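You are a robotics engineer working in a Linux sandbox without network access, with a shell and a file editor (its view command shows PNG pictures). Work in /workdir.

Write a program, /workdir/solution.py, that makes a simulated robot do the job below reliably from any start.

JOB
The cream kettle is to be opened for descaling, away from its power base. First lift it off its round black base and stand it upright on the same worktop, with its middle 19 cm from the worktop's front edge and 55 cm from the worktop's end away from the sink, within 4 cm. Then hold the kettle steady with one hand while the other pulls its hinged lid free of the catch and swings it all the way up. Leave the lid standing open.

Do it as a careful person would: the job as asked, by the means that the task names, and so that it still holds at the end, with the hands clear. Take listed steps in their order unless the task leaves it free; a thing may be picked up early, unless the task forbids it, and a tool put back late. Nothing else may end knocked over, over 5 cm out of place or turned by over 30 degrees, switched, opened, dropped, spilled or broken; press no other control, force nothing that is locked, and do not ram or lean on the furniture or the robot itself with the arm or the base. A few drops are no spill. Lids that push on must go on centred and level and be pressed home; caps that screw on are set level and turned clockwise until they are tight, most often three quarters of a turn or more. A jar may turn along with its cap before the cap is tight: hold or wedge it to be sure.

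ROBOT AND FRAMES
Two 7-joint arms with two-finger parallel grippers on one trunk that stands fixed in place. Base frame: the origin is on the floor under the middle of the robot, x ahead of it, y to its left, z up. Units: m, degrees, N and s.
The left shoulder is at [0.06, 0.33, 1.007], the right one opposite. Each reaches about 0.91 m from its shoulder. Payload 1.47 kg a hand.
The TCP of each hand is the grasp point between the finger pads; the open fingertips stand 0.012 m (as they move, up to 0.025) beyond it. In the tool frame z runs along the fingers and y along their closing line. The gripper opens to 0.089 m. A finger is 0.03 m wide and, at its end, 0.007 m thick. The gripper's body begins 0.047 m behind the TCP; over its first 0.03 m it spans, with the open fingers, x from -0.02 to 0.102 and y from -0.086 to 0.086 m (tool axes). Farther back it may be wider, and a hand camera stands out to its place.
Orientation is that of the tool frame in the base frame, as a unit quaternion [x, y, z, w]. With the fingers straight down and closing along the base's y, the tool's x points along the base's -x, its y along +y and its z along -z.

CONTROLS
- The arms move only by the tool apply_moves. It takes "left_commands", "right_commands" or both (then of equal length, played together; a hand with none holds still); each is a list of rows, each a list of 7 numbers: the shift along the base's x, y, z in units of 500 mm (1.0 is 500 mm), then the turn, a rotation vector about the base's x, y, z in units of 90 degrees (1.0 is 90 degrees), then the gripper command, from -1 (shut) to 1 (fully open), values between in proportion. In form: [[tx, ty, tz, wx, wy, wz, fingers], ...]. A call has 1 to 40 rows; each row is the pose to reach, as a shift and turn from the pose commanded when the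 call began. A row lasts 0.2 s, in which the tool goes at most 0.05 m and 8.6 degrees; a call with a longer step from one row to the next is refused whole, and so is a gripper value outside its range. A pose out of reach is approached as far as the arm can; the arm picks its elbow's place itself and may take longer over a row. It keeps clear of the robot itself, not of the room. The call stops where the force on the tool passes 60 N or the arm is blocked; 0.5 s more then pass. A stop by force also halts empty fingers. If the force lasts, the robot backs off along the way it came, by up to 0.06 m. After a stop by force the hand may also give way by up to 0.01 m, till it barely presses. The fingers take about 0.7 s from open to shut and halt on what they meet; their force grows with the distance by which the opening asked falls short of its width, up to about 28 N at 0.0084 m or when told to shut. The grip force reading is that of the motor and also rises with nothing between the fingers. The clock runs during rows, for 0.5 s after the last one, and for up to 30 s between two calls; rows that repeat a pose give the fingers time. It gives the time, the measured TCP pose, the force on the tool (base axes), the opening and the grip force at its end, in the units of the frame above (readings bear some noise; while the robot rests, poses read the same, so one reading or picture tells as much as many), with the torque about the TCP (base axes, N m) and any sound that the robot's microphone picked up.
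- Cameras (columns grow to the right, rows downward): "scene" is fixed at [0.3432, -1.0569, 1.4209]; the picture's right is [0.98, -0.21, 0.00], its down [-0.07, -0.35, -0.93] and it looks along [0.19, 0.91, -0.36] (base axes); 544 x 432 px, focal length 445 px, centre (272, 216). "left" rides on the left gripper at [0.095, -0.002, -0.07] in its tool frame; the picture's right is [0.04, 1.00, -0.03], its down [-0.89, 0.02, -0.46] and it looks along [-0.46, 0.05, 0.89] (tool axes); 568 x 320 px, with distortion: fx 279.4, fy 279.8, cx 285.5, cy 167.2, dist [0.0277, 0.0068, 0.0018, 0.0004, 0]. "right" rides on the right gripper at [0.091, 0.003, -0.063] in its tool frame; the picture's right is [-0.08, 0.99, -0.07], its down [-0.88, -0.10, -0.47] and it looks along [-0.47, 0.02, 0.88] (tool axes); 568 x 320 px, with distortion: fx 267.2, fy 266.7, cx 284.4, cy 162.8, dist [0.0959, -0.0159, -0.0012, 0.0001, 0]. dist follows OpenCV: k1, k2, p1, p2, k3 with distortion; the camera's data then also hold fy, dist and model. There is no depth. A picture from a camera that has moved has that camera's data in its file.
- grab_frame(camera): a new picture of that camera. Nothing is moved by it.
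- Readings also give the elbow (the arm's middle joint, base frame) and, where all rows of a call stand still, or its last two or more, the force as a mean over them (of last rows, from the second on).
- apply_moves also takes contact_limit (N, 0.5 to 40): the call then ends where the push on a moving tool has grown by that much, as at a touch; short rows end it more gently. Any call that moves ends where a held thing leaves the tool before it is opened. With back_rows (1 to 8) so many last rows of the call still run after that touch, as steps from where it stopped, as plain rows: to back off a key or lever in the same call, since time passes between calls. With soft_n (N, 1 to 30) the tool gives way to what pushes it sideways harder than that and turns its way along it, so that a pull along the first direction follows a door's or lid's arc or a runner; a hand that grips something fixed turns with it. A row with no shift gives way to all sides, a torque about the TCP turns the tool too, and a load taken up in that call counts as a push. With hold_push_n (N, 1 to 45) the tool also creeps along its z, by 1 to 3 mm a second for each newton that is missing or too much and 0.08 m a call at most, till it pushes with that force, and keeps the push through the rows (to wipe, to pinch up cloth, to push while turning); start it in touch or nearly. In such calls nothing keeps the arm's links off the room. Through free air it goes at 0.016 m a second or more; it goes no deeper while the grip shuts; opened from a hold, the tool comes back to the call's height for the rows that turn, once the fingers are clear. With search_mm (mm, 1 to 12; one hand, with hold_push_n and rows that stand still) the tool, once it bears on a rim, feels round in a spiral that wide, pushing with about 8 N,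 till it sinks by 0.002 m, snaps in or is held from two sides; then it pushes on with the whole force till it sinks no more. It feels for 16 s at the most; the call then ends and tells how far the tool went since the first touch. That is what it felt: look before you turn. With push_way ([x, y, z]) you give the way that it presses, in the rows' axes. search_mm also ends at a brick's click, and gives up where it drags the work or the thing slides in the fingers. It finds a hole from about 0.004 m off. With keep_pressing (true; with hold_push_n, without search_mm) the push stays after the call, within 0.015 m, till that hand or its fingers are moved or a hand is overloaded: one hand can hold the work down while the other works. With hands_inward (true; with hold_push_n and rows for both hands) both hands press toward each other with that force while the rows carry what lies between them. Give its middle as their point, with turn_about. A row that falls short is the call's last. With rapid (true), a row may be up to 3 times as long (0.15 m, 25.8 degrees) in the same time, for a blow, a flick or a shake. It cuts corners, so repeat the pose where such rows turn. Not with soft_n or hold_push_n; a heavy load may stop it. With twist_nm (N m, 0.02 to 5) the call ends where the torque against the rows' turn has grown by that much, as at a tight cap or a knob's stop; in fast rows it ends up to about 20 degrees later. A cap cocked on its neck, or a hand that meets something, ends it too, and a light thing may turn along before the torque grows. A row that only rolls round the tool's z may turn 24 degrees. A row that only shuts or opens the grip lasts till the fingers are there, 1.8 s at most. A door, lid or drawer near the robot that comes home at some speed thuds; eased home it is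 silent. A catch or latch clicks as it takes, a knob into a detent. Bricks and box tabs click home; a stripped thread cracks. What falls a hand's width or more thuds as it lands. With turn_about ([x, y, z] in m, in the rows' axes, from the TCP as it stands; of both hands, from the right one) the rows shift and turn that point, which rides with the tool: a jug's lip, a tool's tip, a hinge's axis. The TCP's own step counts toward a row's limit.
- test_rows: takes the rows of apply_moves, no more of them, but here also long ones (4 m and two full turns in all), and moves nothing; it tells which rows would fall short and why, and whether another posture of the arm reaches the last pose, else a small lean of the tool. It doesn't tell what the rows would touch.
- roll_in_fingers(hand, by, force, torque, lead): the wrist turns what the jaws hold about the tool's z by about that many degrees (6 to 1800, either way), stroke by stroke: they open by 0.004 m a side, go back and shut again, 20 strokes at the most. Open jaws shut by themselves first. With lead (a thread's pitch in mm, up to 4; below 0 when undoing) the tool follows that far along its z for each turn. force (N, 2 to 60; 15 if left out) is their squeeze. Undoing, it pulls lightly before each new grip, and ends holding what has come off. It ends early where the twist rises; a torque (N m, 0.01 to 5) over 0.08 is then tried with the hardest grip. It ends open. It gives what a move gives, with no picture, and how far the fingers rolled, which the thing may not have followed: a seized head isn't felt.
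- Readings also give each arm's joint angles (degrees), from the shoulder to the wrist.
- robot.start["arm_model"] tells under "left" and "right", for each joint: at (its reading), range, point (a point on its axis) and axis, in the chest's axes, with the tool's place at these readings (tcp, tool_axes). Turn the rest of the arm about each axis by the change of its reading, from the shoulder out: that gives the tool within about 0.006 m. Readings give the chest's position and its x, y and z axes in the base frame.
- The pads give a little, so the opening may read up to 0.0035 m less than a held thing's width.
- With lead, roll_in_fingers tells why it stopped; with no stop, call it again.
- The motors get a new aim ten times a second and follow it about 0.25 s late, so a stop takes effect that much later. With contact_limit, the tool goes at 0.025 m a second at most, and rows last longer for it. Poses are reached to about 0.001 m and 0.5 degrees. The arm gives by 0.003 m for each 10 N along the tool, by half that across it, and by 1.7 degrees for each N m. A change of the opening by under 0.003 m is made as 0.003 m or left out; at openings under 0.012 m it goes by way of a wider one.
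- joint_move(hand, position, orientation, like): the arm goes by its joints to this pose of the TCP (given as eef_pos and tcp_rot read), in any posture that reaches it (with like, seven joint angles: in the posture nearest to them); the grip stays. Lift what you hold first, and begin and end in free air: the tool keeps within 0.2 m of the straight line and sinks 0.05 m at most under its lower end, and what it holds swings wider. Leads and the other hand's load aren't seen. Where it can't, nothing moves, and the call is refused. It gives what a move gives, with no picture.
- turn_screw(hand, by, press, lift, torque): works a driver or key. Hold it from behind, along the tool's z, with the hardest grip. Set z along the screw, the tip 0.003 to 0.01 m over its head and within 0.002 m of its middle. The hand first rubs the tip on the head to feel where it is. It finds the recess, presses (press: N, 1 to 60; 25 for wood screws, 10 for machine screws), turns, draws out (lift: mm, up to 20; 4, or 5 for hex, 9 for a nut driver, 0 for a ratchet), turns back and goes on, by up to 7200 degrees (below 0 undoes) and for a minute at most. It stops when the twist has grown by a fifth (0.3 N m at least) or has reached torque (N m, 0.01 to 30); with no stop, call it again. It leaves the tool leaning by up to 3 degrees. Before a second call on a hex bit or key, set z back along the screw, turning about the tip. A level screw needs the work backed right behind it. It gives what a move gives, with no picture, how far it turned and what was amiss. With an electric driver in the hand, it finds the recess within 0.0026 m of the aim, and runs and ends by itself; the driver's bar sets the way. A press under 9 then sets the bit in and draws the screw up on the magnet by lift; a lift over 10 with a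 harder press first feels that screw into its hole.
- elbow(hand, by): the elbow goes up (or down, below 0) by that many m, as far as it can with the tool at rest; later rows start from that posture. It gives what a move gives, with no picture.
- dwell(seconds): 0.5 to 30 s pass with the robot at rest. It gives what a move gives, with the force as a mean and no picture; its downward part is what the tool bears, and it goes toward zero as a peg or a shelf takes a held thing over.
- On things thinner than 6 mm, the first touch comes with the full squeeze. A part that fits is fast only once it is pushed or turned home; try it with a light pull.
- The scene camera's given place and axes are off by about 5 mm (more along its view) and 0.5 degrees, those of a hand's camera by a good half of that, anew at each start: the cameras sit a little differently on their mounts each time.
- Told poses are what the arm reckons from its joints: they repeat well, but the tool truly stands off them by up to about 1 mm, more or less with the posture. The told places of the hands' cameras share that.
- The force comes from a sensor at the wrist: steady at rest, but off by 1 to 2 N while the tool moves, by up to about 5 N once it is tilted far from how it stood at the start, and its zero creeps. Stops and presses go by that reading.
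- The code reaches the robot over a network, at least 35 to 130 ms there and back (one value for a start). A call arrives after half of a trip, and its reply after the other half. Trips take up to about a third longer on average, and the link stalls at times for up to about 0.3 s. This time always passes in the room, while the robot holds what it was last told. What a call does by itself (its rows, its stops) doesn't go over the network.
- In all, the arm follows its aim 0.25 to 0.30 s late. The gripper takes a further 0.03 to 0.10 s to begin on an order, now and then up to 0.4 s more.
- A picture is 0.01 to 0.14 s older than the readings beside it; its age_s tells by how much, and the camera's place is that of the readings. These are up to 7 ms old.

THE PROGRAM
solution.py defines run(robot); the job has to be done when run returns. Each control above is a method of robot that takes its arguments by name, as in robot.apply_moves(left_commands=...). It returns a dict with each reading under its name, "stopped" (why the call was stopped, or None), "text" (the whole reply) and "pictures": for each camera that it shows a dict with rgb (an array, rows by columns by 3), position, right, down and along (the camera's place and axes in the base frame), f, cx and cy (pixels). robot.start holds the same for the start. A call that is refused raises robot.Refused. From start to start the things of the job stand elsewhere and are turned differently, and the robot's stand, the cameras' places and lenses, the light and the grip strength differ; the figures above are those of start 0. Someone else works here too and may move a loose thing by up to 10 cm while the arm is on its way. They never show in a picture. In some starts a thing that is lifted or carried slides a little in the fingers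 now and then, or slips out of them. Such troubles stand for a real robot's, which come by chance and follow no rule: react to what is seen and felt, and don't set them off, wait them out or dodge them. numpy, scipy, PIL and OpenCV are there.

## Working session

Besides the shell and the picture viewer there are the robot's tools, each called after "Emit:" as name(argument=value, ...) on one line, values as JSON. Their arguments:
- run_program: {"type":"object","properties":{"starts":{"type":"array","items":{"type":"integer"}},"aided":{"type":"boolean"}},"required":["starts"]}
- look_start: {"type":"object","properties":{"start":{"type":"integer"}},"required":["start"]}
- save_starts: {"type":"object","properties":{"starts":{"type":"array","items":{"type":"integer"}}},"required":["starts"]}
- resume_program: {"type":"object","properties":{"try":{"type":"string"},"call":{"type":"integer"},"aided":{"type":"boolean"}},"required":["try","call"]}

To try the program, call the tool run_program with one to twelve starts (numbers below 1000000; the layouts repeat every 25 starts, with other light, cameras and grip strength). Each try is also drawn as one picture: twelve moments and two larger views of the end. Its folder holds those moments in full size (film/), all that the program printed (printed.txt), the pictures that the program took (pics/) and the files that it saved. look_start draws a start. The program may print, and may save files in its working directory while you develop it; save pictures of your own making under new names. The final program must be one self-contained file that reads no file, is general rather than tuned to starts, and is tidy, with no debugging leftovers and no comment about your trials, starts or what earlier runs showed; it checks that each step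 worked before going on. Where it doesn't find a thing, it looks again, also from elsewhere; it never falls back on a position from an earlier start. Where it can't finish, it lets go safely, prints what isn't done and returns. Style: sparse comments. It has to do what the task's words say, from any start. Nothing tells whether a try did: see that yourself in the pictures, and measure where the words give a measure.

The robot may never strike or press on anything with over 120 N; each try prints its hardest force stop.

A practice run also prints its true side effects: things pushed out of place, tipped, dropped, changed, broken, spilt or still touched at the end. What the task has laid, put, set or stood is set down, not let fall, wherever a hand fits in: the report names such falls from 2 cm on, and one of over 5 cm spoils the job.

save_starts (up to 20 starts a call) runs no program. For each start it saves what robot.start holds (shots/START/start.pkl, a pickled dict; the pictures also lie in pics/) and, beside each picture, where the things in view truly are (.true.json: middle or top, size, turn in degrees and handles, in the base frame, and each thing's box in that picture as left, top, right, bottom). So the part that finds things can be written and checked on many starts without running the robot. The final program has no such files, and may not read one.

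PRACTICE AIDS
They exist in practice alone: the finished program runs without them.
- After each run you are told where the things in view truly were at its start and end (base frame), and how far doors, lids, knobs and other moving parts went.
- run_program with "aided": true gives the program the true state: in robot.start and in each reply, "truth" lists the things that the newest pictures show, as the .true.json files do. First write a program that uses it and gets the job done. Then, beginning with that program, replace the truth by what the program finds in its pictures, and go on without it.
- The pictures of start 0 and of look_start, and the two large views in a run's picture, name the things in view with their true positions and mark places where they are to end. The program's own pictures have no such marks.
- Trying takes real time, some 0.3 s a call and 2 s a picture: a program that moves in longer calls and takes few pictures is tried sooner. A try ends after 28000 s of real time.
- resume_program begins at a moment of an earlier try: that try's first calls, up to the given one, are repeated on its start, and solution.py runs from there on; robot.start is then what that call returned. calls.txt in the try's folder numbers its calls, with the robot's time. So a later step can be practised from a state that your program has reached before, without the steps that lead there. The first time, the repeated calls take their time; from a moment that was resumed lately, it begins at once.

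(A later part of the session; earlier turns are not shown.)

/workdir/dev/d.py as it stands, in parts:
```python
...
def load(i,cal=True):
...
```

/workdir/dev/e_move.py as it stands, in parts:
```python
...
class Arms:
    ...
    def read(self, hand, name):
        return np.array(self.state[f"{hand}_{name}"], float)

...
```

```bash
cd /workdir && ls dev runs && cat dev/f_job.py
```

```text
dev:
a.png
a_head.py
b.png
b_model.py
b_param.py
b_shape.py
build.sh
c_view.py
cal.pkl
cal.py
d.py
d_find.py
e1.py
e2.py
e3.py
e4.py
e5.py
e_move.py
f.py
f_job.py
g_dbg.py
geo.py
kin.py
lib0.py
m1.py
m2.py
m3.py
m4.py
mont.py
o.py
r.py
sub.py
t.py

runs:
002_start0
003_start0
003_start11
004_start0
005_start0
006_start0
007_start0
008_start11
008_start5
008_start6
009_start0
010_start0
011_start11
011_start5
011_start6
012_start25
012_start26
012_start27
012_start28
012_start29
012_start32
012_start33
012_start34
012_start35
012_start37
012_start38
012_start39
013_start39
014_start39
015_start39
017_start34
017_start36
017_start39
018_start50
018_start51
018_start52
018_start55
018_start56
018_start62
# ---------------------------------------------------------------- the job

POSTURES = {"left": [12, -36, -30, 130, 62, 68, -90], "right": [0, -45, 5, 130, 0, 45, 0]}
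LOOKOUTS = {"left": (np.array([0.46, 0.32, 1.27]), -60, 8), "right": (np.array([0.5, -0.32, 1.27]), 5, 22)}


class Job:
    def __init__(self, robot):
        self.robot = robot
        self.arms = Arms(robot)
        self.mounts = dict.fromkeys((*HANDS, "scene"), np.zeros(3))
        self.kettle = self.top = self.goal = self.inward = None
        self.overview = []
        self.undone = ["the kettle doesn't stand at its place", "its lid isn't standing open"]

    def view(self, shot):
        return View(*shot, self.mounts[shot[0]])

    def look(self, *cameras):
        return [self.view(self.arms.shot(camera)) for camera in cameras]

    def go_to_lookouts(self, swing=0):
        for hand, (position, yaw, pitch) in LOOKOUTS.items():
            here, facing = self.arms.pose(hand)
            if here[2] < position[2] - 0.05:
                self.arms.move(hand, np.append(here[:2], position[2] - 0.05), facing, contact_limit=10)
            self.arms.grip[hand] = 1.0
            self.arms.move(hand, position, aim(yaw + swing, pitch))

    def survey(self):
        arms = self.arms
        shots = [(camera, picture, arms.hands()) for camera, picture in self.robot.start["pictures"].items()]
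        for hand, (position, yaw, pitch) in LOOKOUTS.items():
            if arms.read(hand, "opening") < 0.087:
                arms.set_opening(hand, 0.089)
            arms.take_posture(hand, position, aim(yaw, pitch), POSTURES[hand])
        position, yaw, pitch = LOOKOUTS["left"]
        arms.go("left", position + [0.02, -0.15, 0], aim(yaw - 22, pitch + 17))
        shots.append(arms.shot("left"))
        arms.go("left", position, aim(yaw, pitch))
        shots += [arms.shot(hand) for hand in HANDS]
        for hand in HANDS:
            own = [shot for shot in shots if shot[0] == hand and shot[2][hand][2] > 0.087]
            self.mounts[hand] = fit_mount([self.view(shot) for shot in own], [shot[2][hand][:2] for shot in own])
        self.overview = [self.view(shot) for shot in shots]

        views = self.locate(self.overview[-2:])
        sized, _ = fit_kettle(views, self.kettle, free_size=True)
        if abs(sized.size - 1) > 0.025:
            self.kettle = sized
        self.top = self.kettle.foot[2] - BASE_SEAT
        for swing in (-20, 20, None):
            self.goal, self.inward, support = find_goal(self.overview, self.kettle.foot, self.top)
            if support > 0.3:
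                return
            if swing:
                self.go_to_lookouts(swing)
                self.overview += self.look(*HANDS)
        raise Trouble("the worktop's edges weren't found")

    def recognise(self, views):
        """The kettle near where it was, or else anywhere in these views, and how well it fits."""
        kettle, share = self.kettle, 0.0
        if kettle:
            kettle, share = fit_kettle(views, kettle, free_tilt=kettle.tilt > 0.1)
            if share < 0.75 or length(kettle.foot - self.kettle.foot) > 0.01:
                kettle, share = fit_kettle(views, kettle, free_tilt=True)
        if share < 0.75:
            others = self.look(*(c for c in (*HANDS, "scene") if c not in [view.camera for view in views]))
            return max((kettle, share), search_kettle(views + others, self.kettle, self.top), key=lambda fit: fit[1])
        return kettle, share

    def locate(self, views):
        """Find the kettle in these views or, with the hands free, from elsewhere."""
        kettle, share = self.recognise(views)
        for swing in (0, 25, -25):
            if share < 0.55 and min(self.arms.grip.values()) > -1:
                self.go_to_lookouts(swing)
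                views = self.look(*HANDS)
                kettle, share = self.recognise(views)
        if share < 0.55:
            raise Trouble("no upright kettle was found")
        if kettle.tilt < 3:
            on_base = self.top is None or kettle.foot[2] > self.top + 0.6 * BASE_SEAT
            kettle, _ = fit_kettle(views, replace(kettle, axes=turn(kettle.yaw * UP), on_base=on_base))
            kettle.seat = kettle.foot if on_base else kettle.seat
        self.kettle = kettle
        dbg(self, "locate", kettle, share)  # DEV
        return views

    def close_in(self, hand, *stations):
        """Go by the stations toward the kettle, and begin anew whenever it is seen to have moved."""
        for _ in range(4):
            for station in stations:
                position, axes = station(self.kettle)
                near = min(position[2], self.arms.pose(hand)[0][2]) < self.kettle.on_lid(KNOB)[2] + 0.035
                self.arms.go(hand, position, axes, **({"contact_limit": 5} if near else {}))
                self.locate(self.look(hand))
                if self.arms.miss(hand, *station(self.kettle)) > 0.012:
                    break
            else:
                return
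        raise Trouble("the kettle keeps moving")

    def let_go(self, hand, distance):
        if self.arms.grip[hand] < 1:
            self.arms.set_opening(hand, max(0.038, self.arms.read(hand, "opening") + 0.008))
            self.arms.back_off(hand, distance)
            self.arms.set_opening(hand, 0.089)

    def placed(self, within):
        kettle = self.kettle
        return (length((kettle.at(MIDDLE) - self.goal)[:2]) < within and kettle.tilt < 3
                and abs(kettle.foot[2] - self.top) < 0.012)

    def take_handle(self, pitch):
        """Grip the handle's bar from the side, so that the pads bear the kettle's leverage."""
        arms = self.arms

        def pose(kettle, back=0.0, above=0.0, pitch=pitch):
            return kettle.at(CARRY_GRIP + [0, -back, above]), kettle.axes @ aim(90, pitch)

        if self.kettle.on_base and arms.pose("right")[0][2] > self.top + 0.32:
            # Lining the forearm up with the grip keeps the wrist off its limits.
            way, shoulder = heading(self.kettle.yaw + 90), np.array([0.06, -0.33, LOOKOUTS["right"][0][2]])
            reach = unit((self.kettle.at(CARRY_GRIP) - 0.22 * way - shoulder) * [1, 1, 0])
            arms.take_posture("right", shoulder + 0.24 * reach + 0.22 * way, aim(self.kettle.yaw + 90, 28), POSTURES["right"])
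        self.close_in("right", lambda k: pose(k, 0.105, 0.13, 33), lambda k: pose(k, 0.07, 0.06))
        if self.kettle.on_base:
            self.top = self.kettle.foot[2] - BASE_SEAT
        arms.set_opening("right", 0.044)
        arms.go("right", *pose(self.kettle, 0.008), within=0.006, contact_limit=4)
        arms.set_opening("right", 0.032)
        arms.move("right", *pose(self.kettle), pace=0.002, contact_limit=3)
        if arms.miss("right", *pose(self.kettle)) > 0.008:
            raise Trouble("the fingers didn't get round the handle")
        unloaded = arms.read("right", "ft_force")[2]
        arms.shut_on("right", "handle")
        return unloaded

    def carry(self, unloaded):
        """Lift the kettle and carry it low over the worktop, round the mugs, to above its place."""
        arms, start = self.arms, self.kettle
        position, axes = arms.pose("right")
        grip, grip_axes = start.local(position), start.axes.T @ axes
        fresh = self.look("left", "scene")
        weights = [4, 2] + [5 / len(self.overview)] * len(self.overview)
        mugs = np.reshape([c for channel in (0, 2) for c in find_mug(fresh + self.overview, weights, self.top, channel)], (-1, 3))
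        path = np.vstack([[*start.foot[:2], start.yaw], plan_path(start, self.goal, self.inward - 108, mugs)])
        beneath = BASE_RIM * (gaps(path, FOOTPRINT[:1], np.array([[*start.seat[:2], BASE_RADIUS]])).ravel() < 0.035)
        blocked = gaps(path, FOOTPRINT, mugs).min((1, 2), initial=1.0) < -0.015
        dbg(self, "path", None, gaps(path, FOOTPRINT, mugs).min(initial=1.0), gaps(path[-1:], STEADYING_HAND, mugs).min(initial=1.0), len(mugs))  # DEV
        if blocked[-1]:
            raise Trouble("a mug stands where the kettle is to go")
        beneath[np.convolve(blocked, np.ones(3), "same") > 0] = MUG_HEIGHT

        def seen_sag():
            """How far the foot's lowest edge hangs under where the grip should hold it."""
            position, axes = arms.pose("right")
            held = replace(start, axes=axes @ grip_axes.T, on_base=False)
            held = replace(held, foot=held.foot + position - held.at(grip))
            self.kettle = held
            if arms.read("right", "opening") < 0.015:
                raise Trouble("the kettle slipped out of the fingers")
            seen, share = fit_kettle(self.look(*HANDS), held, free_tilt=True)
            dbg(self, "held", seen, share, unloaded - arms.read("right", "ft_force")[2], arms.read("right", "opening"), *(seen.local(position) - grip))  # DEV
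            if share < 0.5:
                if unloaded - arms.read("right", "ft_force")[2] < 4:
                    raise Trouble("the hand no longer bears the kettle")
                return 0.01
            self.kettle = seen
            if seen.tilt > 14 or length(seen.local(position) - grip) > 0.02:
                raise Trouble("the kettle slid in the fingers")
            return np.clip(held.foot[2] - seen.at(FOOT_RADIUS * spokes(16))[:, 2].min(), 0.0, 0.024)

        def feel():
            return np.r_[arms.read("right", "opening") / 0.0015, arms.read("right", "ft_force")[2] / 3]

        sag, felt = 0.0, feel()
        for (x, y, yaw), height in zip(path, beneath):
            for _ in range(6):
                target = replace(start, foot=np.array([x, y, self.top + height + 0.012 + sag]), axes=turn(yaw * UP))
                pose = target.at(grip), target.axes @ grip_axes
                rise = (pose[0] - arms.pose("right")[0])[2]
                if rise > 0.003:
                    arms.nudge("right", rise * UP, pace=0.003)
                if np.abs(feel() - felt).max() < 1:
                    arms.move("right", *pose, pace=0.005, contact_limit=6)
                    if np.abs(feel() - felt).max() < 1 and arms.miss("right", *pose) < 0.008:
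                        break
                sag, felt = seen_sag(), feel()
            else:
                raise Trouble("the kettle can't be carried on")
            self.kettle = replace(target, foot=np.array([x, y, self.top]), on_base=False)

    def set_down(self, unloaded):
        """Lower the hand until what is beneath has taken the kettle's weight."""
        for _ in range(50):
            load = unloaded - self.arms.read("right", "ft_force")[2]
            if load < 2 or self.arms.pose("right")[0][2] < self.top + CARRY_GRIP[2] - 0.02:
                return
            self.arms.nudge("right", -np.clip(0.0004 * load, 0.001, 0.004) * UP, pace=0.002)

    def relocate(self):
        misses = 0
        for _ in range(8):
            try:
                unloaded = self.take_handle(pitch=47 if misses < 2 else 38)
            except Trouble as trouble:
                print(f"Trying again: {trouble}.")
                misses += 1
            else:
                try:
                    self.carry(unloaded)
                except Trouble as trouble:
                    print(f"Setting the kettle down: {trouble}.")
                finally:
                    self.set_down(unloaded)
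            self.let_go("right", 0.14)
            self.locate(self.look(*HANDS))
            if self.placed(within=0.017):
                return
        raise Trouble("the kettle couldn't be brought to its place")

    def steady(self):
        """Hold the handle low, leaning so that the grip keeps the kettle's far side down."""
        def pose(kettle, back=0.0):
            axes = kettle.axes @ turn([0, -5.5, 0]) @ aim(105, 28)
            return kettle.at(STEADY_GRIP) - back * axes[:, 2], axes

        self.arms.set_opening("right", 0.049)
        self.close_in("right", lambda k: pose(k, 0.09))
        if not self.placed(within=0.02):
            raise Trouble("the kettle has left its place")
        self.arms.go("right", *pose(self.kettle), within=0.006, contact_limit=4)
        self.arms.shut_on("right", "handle")
        self.arms.nudge("right", -0.002 * UP)

    def take_knob(self, higher):
        def pose(kettle, back=0.0):
            axes = kettle.axes @ turn([0, kettle.lid, 0]) @ aim(40, 25)
            return kettle.on_lid(KNOB + (0.011 + higher) * UP) - (0.012 + back) * axes[:, 2], axes

        self.close_in("left", lambda k: pose(k, 0.12), lambda k: pose(k, 0.06))
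        self.arms.set_opening("left", 0.049)
        self.arms.go("left", *pose(self.kettle), within=0.006, contact_limit=4)
        unloaded = self.arms.read("left", "ft_force")
        self.arms.shut_on("left", "knob")
        return unloaded

    def swing_lid(self, unloaded):
        arms, kettle = self.arms, self.kettle
        hinge, axis = kettle.at(HINGE), kettle.axes[:, 1]

        def bearing():
            x, _, z = kettle.local(arms.pose("left")[0]) - HINGE
            return np.degrees(np.arctan2(z, -x))

        def feel():
            """The lid's angle, the torque against opening it, and the force that serves nothing."""
            for hand, what in (("left", "knob"), ("right", "handle")):
                if not 0.012 < arms.read(hand, "opening") < 0.036:
                    raise Trouble(f"the {what} slipped out of the fingers")
            force = arms.read("left", "ft_force") - unloaded
            lever = np.cross(axis, arms.pose("left")[0] - hinge)
            DBG3.append((round(bearing() - shut), round(-force @ lever * 100), round(length(force - force @ unit(lever) * unit(lever)))))  # DEV
            return bearing() - shut, -force @ lever, force - force @ unit(lever) * unit(lever)

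        shut = bearing() - kettle.lid
        # The wrist barely turns while the catch holds, or the knob would creep out of the pads.
        for _ in range(25):
            angle, torque, strain = feel()
            if angle > 6 and torque < 0.4:
                break
            if torque > 3.4 or not arms.nudge("left", 0.003 * UP, 0.9 * axis, pace=0.002):
                raise Trouble("the catch doesn't give")
        else:
            raise Trouble("the catch doesn't give")

        running = 0.0
        for _ in range(40):
            near_stop = angle > LID_OPEN - 9
            if near_stop and (angle > LID_OPEN + 12 or angle > LID_OPEN - 2 and torque > running + 0.3 or torque > 1.2):
                return
            running = running if near_stop else torque
            step = 0 if length(strain) > 8 else np.clip(LID_OPEN - 6 - angle, 2, 10)
            arms.nudge("left", 0.0003 * strain * (length(strain) > 2.5), step * axis, pace=0.003,
                       turn_about=(hinge - arms.pose("left")[0]).tolist())
            angle, torque, strain = feel()
            if torque > 1.2 and angle < LID_OPEN - 9:
                raise Trouble("the lid is blocked")

    def open_lid(self):
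        for attempt in range(5):
            try:
                self.steady()
                self.swing_lid(self.take_knob(higher=0.002 * (attempt % 2)))
            except Trouble as trouble:
                print(f"Trying again: {trouble}.")
            print(len(DBG3), max(DBG3, key=lambda d: d[1], default=0), *DBG3[-2:]); DBG3.clear()  # DEV
            self.let_go("left", 0.08)
            self.let_go("right", 0.1)
            kettle = self.kettle
            self.arms.move("left", kettle.at([-0.12, -0.12, 0.35]), kettle.axes @ aim(50, 20))
            self.arms.move("right", kettle.at([0.16, -0.13, 0.24]), kettle.axes @ aim(118, 5))
            views = self.look(*HANDS)
            angle = lid_angle(views, kettle)
            self.kettle = replace(kettle, lid=angle if angle > 5 else 0)
            views = self.locate(views)
            dbg(self, "lid", None, angle, lid_angle(views, self.kettle))  # DEV
            if lid_angle(views, self.kettle) > LID_OPEN - 6:
                return
            if not self.placed(within=0.02):
                self.relocate()
        raise Trouble("the lid wouldn't stay open")

    def do(self):
        self.survey()
        dbg(self, "goal", None, *self.goal, self.inward, *np.ravel(DBG))  # DEV
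        self.relocate()
        place = self.undone.pop(0)
        self.open_lid()
        self.undone = [place]
        if not self.placed(within=0.03):
            raise Trouble("the kettle shifted while its lid was opened")


def run(robot):
    job = Job(robot)
    try:
        job.do()
        print("Done: the kettle stands at its place with its lid open.")
    except (Trouble, robot.Refused) as trouble:
        print(f"Not done: {' and '.join(job.undone)} ({trouble}).")
        for hand in HANDS:
            job.let_go(hand, 0.1)
```

```bash
cd /workdir && cat dev/e_move.py && cat dev/g_dbg.py && cat dev/a_head.py
```

```text
# ---------------------------------------------------------------- moving

def gaps(path, outline, obstacles):
    """Clearances between an outline of circles, placed at each (x, y, yaw), and the obstacles."""
    centres = path[:, :2] @ [1, 1j] + np.exp(1j * np.radians(path[:, 2])) * (outline[:, :2] @ [1, 1j])[:, None]
    return np.abs(centres.T[..., None] - obstacles[:, :2] @ [1, 1j]) - outline[:, 2:] - obstacles[:, 2]


def plan_path(kettle, goal, yaw, mugs):
    """Waypoints (x, y, yaw) for the kettle's foot that bend round behind the mugs."""
    start = np.array([*kettle.foot[:2], kettle.yaw])
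    end = np.array([*(goal - turn(yaw * UP) @ MIDDLE)[:2], yaw])
    scale = np.array([1, 1, 0.0025])
    share = np.linspace(0, 1, 3 + int(length((end - start) * scale) / 0.028))[1:, None]

    def cost(x):
        path = np.vstack([start, x.reshape(-1, 3) / scale])
        passed = np.vstack([path[1:], (path[1:] + path[:-1]) / 2])
        return np.concatenate([
            (np.diff(path, axis=0) * scale).ravel(),
            2 * np.minimum(gaps(passed, FOOTPRINT * kettle.size, mugs) - 0.035, 0).ravel(),
            4 * np.minimum(gaps(path[-1:], STEADYING_HAND, mugs) - 0.015, 0).ravel(),
            4 * np.maximum(path[:, 0] - max(start[0] + 0.02, goal[0] + 0.2), 0),
            (path[-1] - end) * scale * [10, 10, 2]])

    guess = start + (end - start) * share ** [4, 1, 1]
    return least_squares(cost, (guess * scale).ravel(), max_nfev=60).x.reshape(-1, 3) / scale


class Arms:
    """The robot's controls, with its latest readings."""

    def __init__(self, robot):
        self.robot = robot
        self.state = robot.start
        self.grip = dict.fromkeys(HANDS, 1.0)

    def read(self, hand, name):
        return np.array(self.state[f"{hand}_{name}"], float)

    def pose(self, hand):
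        return self.read(hand, "eef_pos"), Rotation.from_quat(self.read(hand, "tcp_rot")).as_matrix()

    def hands(self):
        return {hand: (*self.pose(hand), float(self.read(hand, "opening"))) for hand in HANDS}

    def shot(self, camera):
        return camera, self.robot.grab_frame(camera=camera)["pictures"][camera], self.hands()

    def play(self, hand, steps, **options):
        """Run rows of shift and turn; tells whether they ran to their end."""
        rows = [[*(np.array(step) / [0.5, 0.5, 0.5, 90, 90, 90]).tolist(), self.grip[hand]] for step in steps]
        self.state = self.robot.apply_moves(**{f"{hand}_commands": rows}, **options)
        return not self.state["stopped"]

    def nudge(self, hand, shift, rotation=(0, 0, 0), pace=0.03, **options):
        count = int(np.clip(np.ceil(max(length(shift) / pace, length(rotation) / min(7, 700 * pace))), 1, 40))
        return self.play(hand, np.linspace(0, np.r_[shift, rotation], count + 1)[1:], **options)

    def move(self, hand, position, axes, **options):
        here, facing = self.pose(hand)
        return self.nudge(hand, position - here, turn_between(facing, axes), **options)

    def miss(self, hand, position, axes):
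        here, facing = self.pose(hand)
        return max(length(position - here), 0.001 * length(turn_between(facing, axes)))

    def go(self, hand, position, axes, within=0.02, **options):
        if not self.move(hand, position, axes, **options) and self.miss(hand, position, axes) > 0.003:
            raise Trouble(f"the {hand} hand met something on its way")
        if self.miss(hand, position, axes) > within:
            raise Trouble(f"the {hand} hand can't reach its place")

    def back_off(self, hand, distance):
        self.nudge(hand, -distance * self.pose(hand)[1][:, 2], contact_limit=10)

    def set_opening(self, hand, opening):
        self.grip[hand] = float(np.clip(opening / 0.0443 - 1, -1, 1))
        self.play(hand, np.zeros((3, 6)))

    def shut_on(self, hand, what):
        self.set_opening(hand, 0.0)
        if not 0.018 < self.read(hand, "opening") < 0.031:
            raise Trouble(f"the {hand} fingers didn't close on the {what}")

    def take_posture(self, hand, position, axes, like):
        """Go to a pose by the joints, with the elbow placed as in like."""
        model, chest = self.robot.start["arm_model"][hand], np.array(self.state["chest position"])

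        def misfit(angles):
            tcp, tool = np.array(model["tcp"]), np.array(model["tool_axes"]).T
            for i in reversed(range(7)):
                rotation = turn(unit(np.array(model["axis"][i])) * (angles[i] - model["at"][i]))
                tcp, tool = model["point"][i] + rotation @ (tcp - model["point"][i]), rotation @ tool
            return np.r_[chest + tcp - position, 0.005 * turn_between(tool, axes), 0.05 * (angles[2] - like[2])]

        angles = least_squares(misfit, np.array(like, float)).x
        self.state = self.robot.joint_move(hand=hand, position=position.tolist(), like=angles.tolist(),
                                           orientation=Rotation.from_matrix(axes).as_quat().tolist())
        if self.miss(hand, position, axes) > 0.02:
            raise Trouble(f"the {hand} arm didn't reach its posture")




DBG2=[]; DBG3=[]; TR={}; LOG=[]
import pickle
np.set_printoptions(precision=1,suppress=True,linewidth=200)
def dbg(job,tag,k,*vals):
    s=''
    if tag=='locate' and vals[0]>0.8 and ('kettle lid' not in TR or length(k.at(HINGE)-TR['kettle lid']['pivot'])<0.004): return
    if k is not None and 'kettle lid' in TR:
        s=str(((k.at(HINGE)-TR['kettle lid']['pivot'])@k.axes*1000).round().astype(int))+f" dyaw {k.yaw-TR['kettle']['yaw']:.0f}"
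        if tag=='held': s+=f" tilt {k.tilt:.0f}/{TR['kettle']['tilt']} low {(k.at(FOOT_RADIUS*spokes(16))[:,2].min()-job.top)*1000:.0f}/{(TR['kettle']['foot_top_z'][0]-job.top)*1000:.0f}"
    elif tag=='held': s=f"tilt {k.tilt:.0f}"
    print(f"{job.arms.state['t']:.0f}s",tag,s,*[f'{float(v):.3g}' if abs(v)>0.1 else f'{float(v):.3f}' for v in vals])
def _shot(self,camera):
    o=self.robot.grab_frame(camera=camera)
    for t in o.get('truth',[]): TR[t['name']]=t
    r=camera,o['pictures'][camera],self.hands(); LOG.append((r,dict(TR),self.state['t'])); return r
Arms.shot=_shot
_play=Arms.play; MOVES=[]
def _p(self,hand,steps,**kw):
    ok=_play(self,hand,steps,**kw); o=self.state
    MOVES.append(' '.join(str(x) for x in (o['t'],hand,*[o[hand+'_'+k] for k in('eef_pos','ft_force','moment','opening','finger_force','joint angles')],(o['stopped'] or '')[:70])))
    if not ok: print(o['t'],'STOP',o[hand+'_ft_force'],o['stopped'][11:70])
    return ok
Arms.play=_p
_run=run
def run(robot):
    try: _run(robot)
    finally: pickle.dump((robot.start,LOG),open('log.pkl','wb')); open('moves.txt','w').write('\n'.join(MOVES))
"""Lift the kettle off its base, stand it at the asked place and open its lid."""
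from dataclasses import dataclass, replace

import cv2
import numpy as np
from scipy.optimize import least_squares
from scipy.spatial.transform import Rotation

FROM_FRONT, FROM_END = 0.19, 0.55
HANDS = ("left", "right")
UP = np.array([0.0, 0.0, 1.0])

# Kettle frame: origin in the middle of the foot, x toward the handle, z up.
MIDDLE = np.array([0.016, 0.0, 0.0])  # between the body's axis and the middle of the whole outline
CARRY_GRIP = np.array([0.1235, -0.003, 0.134])
STEADY_GRIP = np.array([0.1255, -0.004, 0.107])
KNOB = np.array([-0.012, 0.0, 0.222])
HINGE = np.array([0.062, 0.0, 0.199])
LID_OPEN = 82.0
FOOT_RADIUS = 0.078
BASE_RADIUS, BASE_SEAT, BASE_RIM = 0.089, 0.016, 0.023
MUG_RADIUS, MUG_HEIGHT = 0.039, 0.095


class Trouble(Exception):
    """A step did not work."""


def heading(yaw):
    return np.array([np.cos(np.radians(yaw)), np.sin(np.radians(yaw)), 0.0])


def spokes(count):
    return np.array([heading(360 * i / count) for i in range(count)])


def turn(vector):
    return Rotation.from_rotvec(vector, degrees=True).as_matrix()


def turn_between(start, end):
    return Rotation.from_matrix(end @ start.T).as_rotvec(degrees=True)


def length(vector):
    return np.linalg.norm(vector, axis=-1)


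def unit(vector):
    return vector / np.maximum(length(vector), 1e-9)[..., None]


def grid(*axes):
    return np.stack(np.meshgrid(*axes, indexing="ij"), -1).reshape(-1, len(axes))


def aim(yaw, pitch):
    """Tool axes with the fingers toward yaw, pitched down, and the camera on top."""
    return turn(yaw * UP) @ turn([0, pitch + 90, 0]) @ turn(180 * UP)
```

```bash
cd /workdir && cat runs/018_start55/printed.txt | head -50; grep -n "" runs/018_start55/calls.txt | sed -n 1,140p | cut -c1-110
```

```text
9s goal  0.504 0.056 0.913 -4.5 0.665 0.279 0.419 0.338
28s path  0.089 0.141 6
32s held tilt 1 0.948 11.7 0.025 -0.000 0.001 -0.000
118.7 STOP [-1.1, -0.1, -11.3] row 2 (left hand): the arm was blocked; the commanded pose 
Trying again: the catch doesn't give.
16 (7, 165, 15) (8, 158, 16) (8, 158, 17)
137s lid  0.000 0.000
177.0 STOP [-0.2, 0.0, -11.2] row 2 (left hand): the arm was blocked; the commanded pose 
Trying again: the catch doesn't give.
16 (7, 166, 15) (9, 153, 16) (9, 152, 16)
196s lid  0.000 0.000
234.9 STOP [-0.6, 0.1, -11.1] row 2 (left hand): the arm was blocked; the commanded pose 
Trying again: the catch doesn't give.
16 (7, 161, 15) (9, 157, 17) (9, 148, 17)
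254s lid  0.000 0.000
292.8 STOP [-0.9, 0.2, -12.0] row 2 (left hand): the arm was blocked; the commanded pose 
Trying again: the catch doesn't give.
16 (6, 159, 14) (9, 150, 16) (9, 155, 16)
312s lid  0.000 0.000
350.9 STOP [-0.7, 0.2, -11.7] row 2 (left hand): the arm was blocked; the commanded pose 
Trying again: the catch doesn't give.
16 (7, 163, 15) (9, 151, 15) (9, 152, 16)
370s lid  1 0.000
Not done: its lid isn't standing open (the lid wouldn't stay open).
1:1 2.6 s joint_move
2:2 5.6 s joint_move
3:3 7.4 s apply_moves
4:4 7.4 s grab_frame
5:5 9.2 s apply_moves
6:6 9.3 s grab_frame
7:7 9.3 s grab_frame
8:8 9.7 s grab_frame
9:9 13.1 s joint_move
10:10 14.3 s apply_moves
11:11 14.3 s grab_frame
12:12 18.2 s apply_moves
13:13 18.3 s grab_frame
14:14 20.3 s apply_moves
15:15 24.3 s apply_moves
16:16 25.7 s apply_moves
17:17 27.1 s apply_moves
18:18 28.4 s apply_moves
19:19 28.5 s grab_frame
20:20 28.6 s grab_frame
21:21 32.2 s apply_moves
22:22 32.3 s grab_frame
23:23 32.4 s grab_frame
24:24 34.3 s apply_moves
25:25 35.1 s apply_moves
26:26 36.9 s apply_moves
27:27 38.7 s apply_moves
28:28 41.2 s apply_moves
29:29 43.0 s apply_moves
30:30 45.6 s apply_moves
31:31 47.4 s apply_moves
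32:32 49.1 s apply_moves
33:33 51.0 s apply_moves
34:34 53.0 s apply_moves
35:35 54.8 s apply_moves
36:36 56.7 s apply_moves
37:37 58.5 s apply_moves
38:38 60.4 s apply_moves
39:39 63.0 s apply_moves
40:40 64.0 s apply_moves
41:41 65.0 s apply_moves
42:42 66.0 s apply_moves
43:43 66.9 s apply_moves
44:44 67.9 s apply_moves
45:45 68.7 s apply_moves
46:46 72.3 s apply_moves
47:47 78.5 s apply_moves
48:48 80.1 s apply_moves
49:49 80.2 s grab_frame
50:50 80.2 s grab_frame
51:51 82.2 s apply_moves
52:52 86.1 s apply_moves
53:53 86.2 s grab_frame
54:54 90.5 s apply_moves
55:55 92.1 s apply_moves
56:56 92.9 s apply_moves
57:57 94.5 s apply_moves
58:58 94.5 s grab_frame
59:59 95.9 s apply_moves
60:60 96.0 s grab_frame
61:61 97.7 s apply_moves
62:62 100.7 s apply_moves
63:63 102.3 s apply_moves
64:64 103.3 s apply_moves
65:65 104.2 s apply_moves
66:66 105.3 s apply_moves
67:67 106.3 s apply_moves
68:68 107.3 s apply_moves
69:69 108.3 s apply_moves
70:70 109.2 s apply_moves
71:71 110.2 s apply_moves
72:72 111.2 s apply_moves
73:73 112.2 s apply_moves
74:74 113.3 s apply_moves
75:75 114.3 s apply_moves
76:76 115.2 s apply_moves
77:77 116.2 s apply_moves
78:78 117.2 s apply_moves
79:79 118.7 s apply_moves
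80:80 120.6 s apply_moves
81:81 124.4 s apply_moves
82:82 126.0 s apply_moves
83:83 128.4 s apply_moves
84:84 133.0 s apply_moves
85:85 134.6 s apply_moves
86:86 136.0 s apply_moves
87:87 137.4 s apply_moves
88:88 137.4 s grab_frame
89:89 137.5 s grab_frame
90:90 139.9 s apply_moves
91:91 144.7 s apply_moves
92:92 144.7 s grab_frame
93:93 149.1 s apply_moves
94:94 150.6 s apply_moves
95:95 151.4 s apply_moves
96:96 152.6 s apply_moves
97:97 152.7 s grab_frame
98:98 154.1 s apply_moves
99:99 154.1 s grab_frame
100:100 155.9 s apply_moves
101:101 158.9 s apply_moves
102:102 160.5 s apply_moves
103:103 161.5 s apply_moves
104:104 162.4 s apply_moves
105:105 163.4 s apply_moves
106:106 164.4 s apply_moves
107:107 165.4 s apply_moves
108:108 166.4 s apply_moves
109:109 167.4 s apply_moves
110:110 168.3 s apply_moves
111:111 169.3 s apply_moves
112:112 170.3 s apply_moves
113:113 171.4 s apply_moves
114:114 172.4 s apply_moves
115:115 173.3 s apply_moves
116:116 174.3 s apply_moves
117:117 175.3 s apply_moves
118:118 177.0 s apply_moves
119:119 178.9 s apply_moves
120:120 182.6 s apply_moves
121:121 184.2 s apply_moves
122:122 186.6 s apply_moves
123:123 191.1 s apply_moves
124:124 192.7 s apply_moves
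125:125 194.1 s apply_moves
126:126 195.5 s apply_moves
127:127 195.5 s grab_frame
128:128 195.6 s grab_frame
129:129 197.9 s apply_moves
130:130 202.6 s apply_moves
131:131 202.7 s grab_frame
132:132 207.0 s apply_moves
133:133 208.6 s apply_moves
134:134 209.4 s apply_moves
135:135 210.6 s apply_moves
136:136 210.7 s grab_frame
137:137 212.2 s apply_moves
138:138 212.3 s grab_frame
139:139 214.1 s apply_moves
140:140 217.1 s apply_moves
```

```bash
cd /workdir && grep -n "" runs/018_start55/moves.txt | sed -n 38,75p | cut -c1-220
```

```text
38:90.5 right [0.4567, -0.0456, 1.0213] [0.8, 1.1, -0.5] [-0.1, 0.0, -0.17] 0.0489 0.1 [-21.2, -36.0, 63.3, 142.4, -44.7, 22.5, 88.2] 
39:92.1 right [0.4567, -0.0458, 1.0212] [1.6, -0.2, -0.4] [0.12, -0.03, -0.2] 0.0231 28.1 [-21.5, -36.6, 63.5, 142.7, -45.0, 21.8, 89.1] 
40:92.9 right [0.4567, -0.0457, 1.0212] [0.2, -1.1, 3.5] [0.13, 0.07, -0.16] 0.0231 28.2 [-21.6, -36.7, 63.5, 142.8, -45.0, 21.6, 89.2] 
41:94.5 left [0.4701, 0.1942, 1.2025] [-0.9, -0.2, -1.6] [-0.18, -0.12, 0.14] 0.0889 0.2 [12.0, -27.4, -16.0, 126.1, 59.1, 69.6, -91.0] 
42:95.9 left [0.4947, 0.1426, 1.1758] [-0.5, -0.7, -1.7] [-0.17, -0.09, 0.09] 0.0889 0.1 [15.7, -21.3, -12.5, 125.7, 64.5, 63.6, -94.7] 
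43:97.7 left [0.4945, 0.1427, 1.1759] [-0.6, -0.6, -1.5] [-0.15, -0.09, 0.09] 0.0489 0.0 [15.7, -21.4, -12.5, 125.8, 64.5, 63.6, -94.8] 
44:100.7 left [0.5112, 0.0916, 1.1524] [-1.0, -1.0, -1.5] [-0.13, -0.12, 0.17] 0.0489 0.1 [19.0, -16.4, -8.2, 125.2, 69.8, 56.2, -96.9] 
45:102.3 left [0.5107, 0.0912, 1.1523] [-2.9, -1.0, -1.3] [-0.16, -0.04, 0.17] 0.0237 27.8 [19.0, -16.4, -8.2, 125.2, 69.8, 56.3, -96.9] 
46:103.3 left [0.5106, 0.0909, 1.1523] [-0.7, -1.1, -6.5] [-0.15, 0.33, 0.03] 0.0237 27.8 [18.9, -16.5, -7.9, 125.1, 68.9, 55.9, -96.1] 
47:104.2 left [0.5102, 0.0908, 1.1526] [-1.2, -0.2, -14.5] [-0.16, 0.26, -0.06] 0.0237 28.3 [18.8, -16.8, -7.4, 125.0, 67.8, 55.4, -95.2] 
48:105.3 left [0.5101, 0.0903, 1.154] [-2.4, -0.7, -18.2] [-0.08, -0.03, -0.08] 0.0237 28.1 [18.7, -16.9, -7.0, 124.5, 66.5, 55.1, -94.5] 
49:106.3 left [0.5105, 0.09, 1.1558] [-2.2, -2.0, -20.6] [-0.08, 0.24, 0.05] 0.0237 28.0 [18.6, -16.8, -6.7, 124.0, 65.3, 55.1, -93.8] 
50:107.3 left [0.5104, 0.0893, 1.1578] [-2.1, -2.3, -21.8] [-0.11, 0.23, 0.07] 0.0237 28.3 [18.5, -16.9, -6.2, 123.5, 64.0, 54.8, -92.9] 
51:108.3 left [0.51, 0.089, 1.1599] [-3.2, -2.8, -22.2] [0.11, -0.17, 0.15] 0.0237 27.6 [18.4, -17.1, -5.7, 123.2, 62.8, 54.5, -91.9] 
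52:109.2 left [0.5098, 0.0884, 1.1611] [-3.2, -2.5, -23.3] [-0.15, 0.26, 0.09] 0.0237 28.3 [18.3, -17.2, -5.6, 123.0, 62.3, 54.4, -91.8] 
53:110.2 left [0.5093, 0.0883, 1.1631] [-2.7, -3.5, -24.1] [-0.2, 0.2, 0.13] 0.0237 28.0 [18.2, -17.3, -5.2, 122.5, 61.1, 54.3, -90.9] 
54:111.2 left [0.5091, 0.0882, 1.1634] [-3.8, -3.9, -24.6] [-0.18, 0.24, 0.08] 0.0237 28.0 [18.1, -17.4, -4.8, 122.3, 60.1, 54.1, -90.0] 
55:112.2 left [0.5085, 0.0881, 1.1638] [-2.9, -3.9, -24.1] [-0.21, 0.22, 0.22] 0.0237 28.6 [17.9, -17.5, -4.5, 122.1, 59.0, 54.0, -89.4] 
56:113.3 left [0.508, 0.0881, 1.1642] [-2.9, -4.3, -23.9] [-0.2, 0.24, 0.22] 0.0237 27.8 [17.7, -17.6, -4.0, 121.9, 57.7, 53.8, -88.4] 
57:114.3 left [0.5076, 0.0881, 1.1639] [-2.3, -4.3, -23.5] [-0.12, 0.23, 0.25] 0.0237 27.9 [17.6, -17.7, -3.7, 121.8, 56.8, 53.7, -87.8] 
58:115.2 left [0.5068, 0.0882, 1.1645] [-2.7, -4.4, -24.5] [-0.26, 0.29, 0.22] 0.0237 27.6 [17.4, -17.9, -3.2, 121.5, 55.4, 53.5, -86.8] 
59:116.2 left [0.5064, 0.0887, 1.1644] [-2.2, -4.9, -24.3] [-0.25, 0.25, 0.33] 0.0237 27.8 [17.3, -17.8, -3.0, 121.2, 54.3, 53.7, -86.2] 
60:117.2 left [0.5057, 0.0885, 1.1651] [-2.2, -5.4, -24.8] [-0.24, 0.26, 0.29] 0.0237 28.2 [17.1, -18.0, -2.5, 121.0, 53.0, 53.5, -85.4] 
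61:118.7 left [0.5063, 0.0894, 1.162] [-1.1, -0.1, -11.3] [-0.04, -0.14, 0.06] 0.0237 28.0 [17.1, -17.8, -2.5, 121.1, 52.7, 53.6, -85.4] stopped in row 2 (left hand): the arm was blocked; the commanded pose 
62:120.6 left [0.5064, 0.0892, 1.1625] [-0.6, 0.0, -1.3] [-0.14, -0.09, 0.06] 0.0385 0.1 [17.0, -17.7, -2.5, 120.9, 52.4, 53.7, -85.1] 
63:124.4 left [0.4822, 0.1484, 1.2133] [-0.5, -0.3, -1.3] [-0.12, -0.08, 0.06] 0.0385 0.1 [13.9, -24.0, -7.7, 118.2, 47.7, 64.8, -82.9] 
64:126.0 left [0.4826, 0.1482, 1.2131] [-0.5, -0.3, -1.4] [-0.13, -0.09, 0.06] 0.0889 0.0 [13.9, -23.9, -7.7, 118.1, 47.7, 64.8, -83.0] 
65:128.4 right [0.4574, -0.0403, 1.0236] [0.9, 1.3, -0.6] [-0.1, 0.0, -0.19] 0.0385 0.1 [-22.5, -37.1, 64.5, 142.2, -45.0, 21.3, 90.2] 
66:133.0 right [0.3687, -0.0287, 1.0736] [1.0, 1.2, -0.6] [-0.1, 0.01, -0.18] 0.0385 0.1 [3.2, -44.8, 52.5, 144.5, -32.5, 37.4, 81.7] 
67:134.6 right [0.3688, -0.0288, 1.0735] [1.0, 1.3, -0.6] [-0.1, 0.0, -0.19] 0.0889 0.1 [3.2, -44.8, 52.5, 144.5, -32.5, 37.4, 81.7] 
68:136.0 left [0.4442, 0.2261, 1.2632] [-0.9, -1.2, -2.1] [-0.21, -0.17, 0.18] 0.0889 0.0 [10.8, -37.7, -16.9, 127.8, 58.2, 66.2, -82.0] 
69:137.4 right [0.3286, -0.0285, 1.1536] [0.9, 0.5, -0.6] [0.01, -0.07, -0.07] 0.0889 0.1 [6.1, -68.5, 48.5, 155.7, -43.1, 18.6, 89.1] 
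70:139.9 right [0.3285, -0.028, 1.1538] [1.0, 0.5, -0.8] [0.0, -0.1, -0.07] 0.0489 0.1 [6.1, -68.5, 48.6, 155.6, -43.0, 18.7, 89.1] 
71:144.7 right [0.3816, -0.0294, 1.0634] [0.9, 1.3, -0.6] [-0.11, 0.0, -0.19] 0.0489 0.1 [-0.6, -42.2, 54.9, 142.8, -32.7, 37.8, 80.5] 
72:149.1 right [0.457, -0.0413, 1.0191] [0.8, 1.3, -0.3] [-0.1, 0.03, -0.19] 0.0489 0.1 [-22.2, -35.8, 64.8, 141.8, -45.1, 23.0, 89.0] 
73:150.6 right [0.4569, -0.0414, 1.0192] [0.8, 1.3, -0.4] [0.11, -0.01, -0.18] 0.0237 27.6 [-22.1, -35.9, 64.6, 141.9, -45.1, 22.6, 89.2] 
74:151.4 right [0.4569, -0.0414, 1.0192] [0.4, 0.5, 2.3] [0.1, 0.09, -0.16] 0.0237 27.9 [-22.2, -35.9, 64.6, 141.9, -45.1, 22.6, 89.2] 
75:152.6 left [0.4705, 0.199, 1.2046] [-0.9, -0.4, -1.4] [-0.15, -0.11, 0.13] 0.0889 0.0 [15.2, -27.8, -19.1, 125.9, 57.8, 69.0, -90.8] 
```

```bash
cd /workdir/dev && cat r.py | head -40; cat > j1.py <<'E'
import pickle, numpy as np, re
from scipy.spatial.transform import Rotation as R
np.set_printoptions(precision=2,suppress=True,linewidth=200)
st,LOG=pickle.load(open('../runs/018_start55/log.pkl','rb'))
def fk(hand,ang):
    m=st['arm_model'][hand]; chest=np.array(st['chest position'])
    T=np.eye(3); p=np.zeros(3); axes=[];pts=[]
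    for i in range(7):
        a=T@np.array(m['axis'][i]); a/=np.linalg.norm(a); q=T@np.array(m['point'][i])+p
        axes.append(a); pts.append(q+chest)
        Rm=R.from_rotvec(a*np.radians(ang[i]-m['at'][i])).as_matrix()
        T=Rm@T; p=Rm@(p-q)+q
    tcp=T@np.array(m['tcp'])+p+chest; tool=T@np.array(m['tool_axes']).T
    J=np.array([np.r_[np.cross(a,tcp-q),a] for a,q in zip(axes,pts)]).T
    return tcp,tool,J,np.array(pts),np.array(axes)
if __name__=='__main__':
    L=open('../runs/018_start55/moves.txt').read().split('\n')
    prev=None
    for l in L[44:61]:
        g=[np.array(eval(x)) for x in re.findall(r'\[[^\]]*\]',l)]
        tcp,tool,J,pts,ax=fk('left',g[3])
        if prev is None: prev=tool; print(pts,ax,st['arm_model']['left']['range'])
        print((tcp*1000).round(1),R.from_matrix(tool@prev.T).as_rotvec(degrees=True),J.T@np.r_[g[1]-[-1,-1,-1.5],0,0,0])
E
python3 j1.py
```

```text
FILES=['a_head.py','b_shape.py','b_model.py','c_view.py','d_find.py']; exec(open('/workdir/dev/d.py').read()); DBG2=[]
def loadrun(name):
    st,L=pickle.load(open(f'/workdir/runs/{name}/log.pkl','rb')); H={h:(*hp(st,h),st[h+'_opening']) for h in HANDS}
    s0=[(n,p,H) for n,p in st['pictures'].items()]; E={'scene':np.zeros(3)}
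    for h in HANDS:
        own=[s for s in s0+[l[0] for l in L[:3]] if s[0]==h]; E[h]=fit_mount([View(*s,np.zeros(3)) for s in own],[s[2][h][:2] for s in own])
    return [View(*l[0],E[l[0][0]]) for l in L]+[View(*s,E[s[0]]) for s in s0],[l[1] for l in L],np.array([l[2] for l in L])
[[ 0.06  0.33  1.01]
 [ 0.06  0.33  1.01]
 [-0.02  0.36  1.29]
 [ 0.03  0.35  1.3 ]
 [ 0.37  0.28  1.26]
 [ 0.37  0.28  1.26]
 [ 0.47  0.22  1.22]] [[ 0.    0.   -1.  ]
 [ 0.33  0.95  0.  ]
 [ 0.27 -0.09 -0.96]
 [ 0.19  0.98 -0.04]
 [-0.93  0.2   0.32]
 [-0.24  0.36 -0.9 ]
 [-0.27  0.87  0.42]] [[-175.0, 175.0], [-116.0, 118.0], [-175.0, 175.0], [-3.0, 181.0], [-175.0, 175.0], [-95.0, 178.0], [-175.0, 175.0]]
[ 510.9   91.  1152.9] [-0. -0. -0.] [ 0.45 -0.36  0.46  0.2  -0.04  0.4  -0.  ]
[ 510.9   91.4 1152.3] [0.74 0.15 0.23] [-0.03  2.57  0.09  2.56 -0.71 -0.    0.  ]
[ 509.9   90.8 1153. ] [1.64 0.07 0.35] [-0.31  6.47 -0.02  6.84 -1.91  0.12  0.  ]
[ 510.1   90.5 1155.1] [ 2.69 -0.35  0.27] [ 0.2   8.19  0.6   8.97 -2.42  0.62  0.  ]
[ 510.2   90.1 1155.8] [ 3.63 -0.44  0.06] [ 0.74  9.49  1.23 10.18 -2.64  0.93  0.  ]
[ 510.1   89.  1158. ] [ 4.64 -0.73  0.02] [ 0.85 10.12  1.39 10.82 -2.74  1.12  0.  ]
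[ 509.2   88.1 1159.6] [ 5.54 -0.84  0.06] [ 1.34 10.17  1.92 11.21 -2.73  1.57  0.  ]
[ 509.6   88.9 1161.2] [ 5.95 -1.22  0.09] [ 1.2  10.71  1.81 11.81 -2.88  1.63  0.  ]
[ 509.3   88.2 1163.8] [ 6.8  -1.42  0.04] [ 1.53 11.22  2.2  12.16 -2.86  1.83  0.  ]
[ 508.7   87.5 1164.2] [ 7.54 -1.35  0.13] [ 1.98 11.32  2.69 12.58 -2.86  2.25  0.  ]
[ 508.6   88.4 1164.3] [ 8.42 -1.49  0.17] [ 1.76 11.18  2.46 12.2  -2.73  2.13  0.  ]
[ 507.9   88.3 1164.1] [ 9.44 -1.45  0.26] [ 1.94 11.08  2.66 12.09 -2.61  2.3   0.  ]
[ 507.3   88.2 1163.9] [10.15 -1.47  0.27] [ 1.79 10.95  2.51 11.8  -2.51  2.22  0.  ]
[ 506.7   88.3 1165.3] [11.21 -1.67  0.39] [ 1.93 11.37  2.7  12.4  -2.56  2.52  0.  ]
[ 506.4   88.5 1164.5] [12.07 -1.6   0.22] [ 2.03 11.36  2.81 12.19 -2.45  2.53  0.  ]
[ 505.7   88.5 1165.4] [13.11 -1.86  0.29] [ 2.25 11.6   3.08 12.46 -2.39  2.75  0.  ]
[ 505.5   88.7 1161.9] [13.47 -1.61  0.11] [-0.38  4.81 -0.1   5.25 -1.26  0.75  0.  ]
```

```bash
cd /workdir/dev && cat > j2.py <<'E'
from j1 import *
L=open('../runs/018_start55/moves.txt').read().split('\n')
G=[[np.array(eval(x)) for x in re.findall(r'\[[^\]]*\]',l)] for l in L[44:61]]
axis=np.array([np.cos(np.radians(-22)),np.sin(np.radians(-22)),0])
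for a,b in ((2,6),(9,15)):
    tcp,tool,J,_,_=fk('left',G[a][3]); t2,tool2,*_=fk('left',G[b][3])
    want=np.r_[0,0,0.003,np.radians(0.9)*axis]*(b-a)
    got=np.r_[G[b][0]-G[a][0],R.from_matrix(tool2@tool.T).as_rotvec()]
    d=want-got
    print('deficit mm',d[:3]*1000,'deg',np.degrees(d[3:]))
    W=np.array([1,1,1,.2,.2,.2])
    for j in range(7):
        c=J[:,j]*W; k=c@(d*W)/(c@c); print(j+1,np.degrees(k).round(2),(np.linalg.norm(d*W-k*c)*1000).round(1))
E
python3 j2.py; grep -n "blocked" ../runs/018_start55/*.txt | head -3; ls ../runs/018_start55 ../runs/018_start55/film
```

```text
deficit mm [0.2 1.8 4.7] deg [-0.56 -0.45  0.3 ]
1 -0.2 5.4
2 -0.52 2.6
3 -0.23 5.3
4 -0.49 2.9
5 0.81 4.4
6 -0.33 5.4
7 -0.1 5.7
deficit mm [ 3.4 -0.3 16.3] deg [-0.56 -1.5  -0.19]
1 -0.11 17.6
2 -1.59 8.1
3 -0.18 17.5
4 -1.72 1.5
5 2.07 15.0
6 -1.06 16.5
7 -1.15 17.1
../runs/018_start55/moves.txt:61:118.7 left [0.5063, 0.0894, 1.162] [-1.1, -0.1, -11.3] [-0.04, -0.14, 0.06] 0.0237 28.0 [17.1, -17.8, -2.5, 121.1, 52.7, 53.6, -85.4] stopped in row 2 (left hand): the arm was blocked; the commanded pose 
../runs/018_start55/moves.txt:95:177.0 left [0.506, 0.0918, 1.1651] [-0.2, 0.0, -11.2] [-0.12, -0.07, 0.23] 0.0237 28.2 [19.9, -18.4, -5.0, 121.2, 51.3, 52.7, -84.6] stopped in row 2 (left hand): the arm was blocked; the commanded pose 
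../runs/018_start55/moves.txt:129:234.9 left [0.5061, 0.0964, 1.1633] [-0.6, 0.1, -11.1] [-0.1, -0.06, 0.19] 0.0237 27.8 [22.6, -18.8, -7.6, 121.8, 50.2, 52.1, -84.1] stopped in row 2 (left hand): the arm was blocked; the commanded pose 
../runs/018_start55:
calls.txt
film
film.png
log.pkl
moves.txt
pics
printed.txt
solution.py

../runs/018_start55/film:
00_0s.png
01_24s.png
02_41s.png
03_64s.png
04_86s.png
05_109s.png
06_133s.png
07_170s.png
08_207s.png
09_261s.png
10_308s.png
11_370s.png
```

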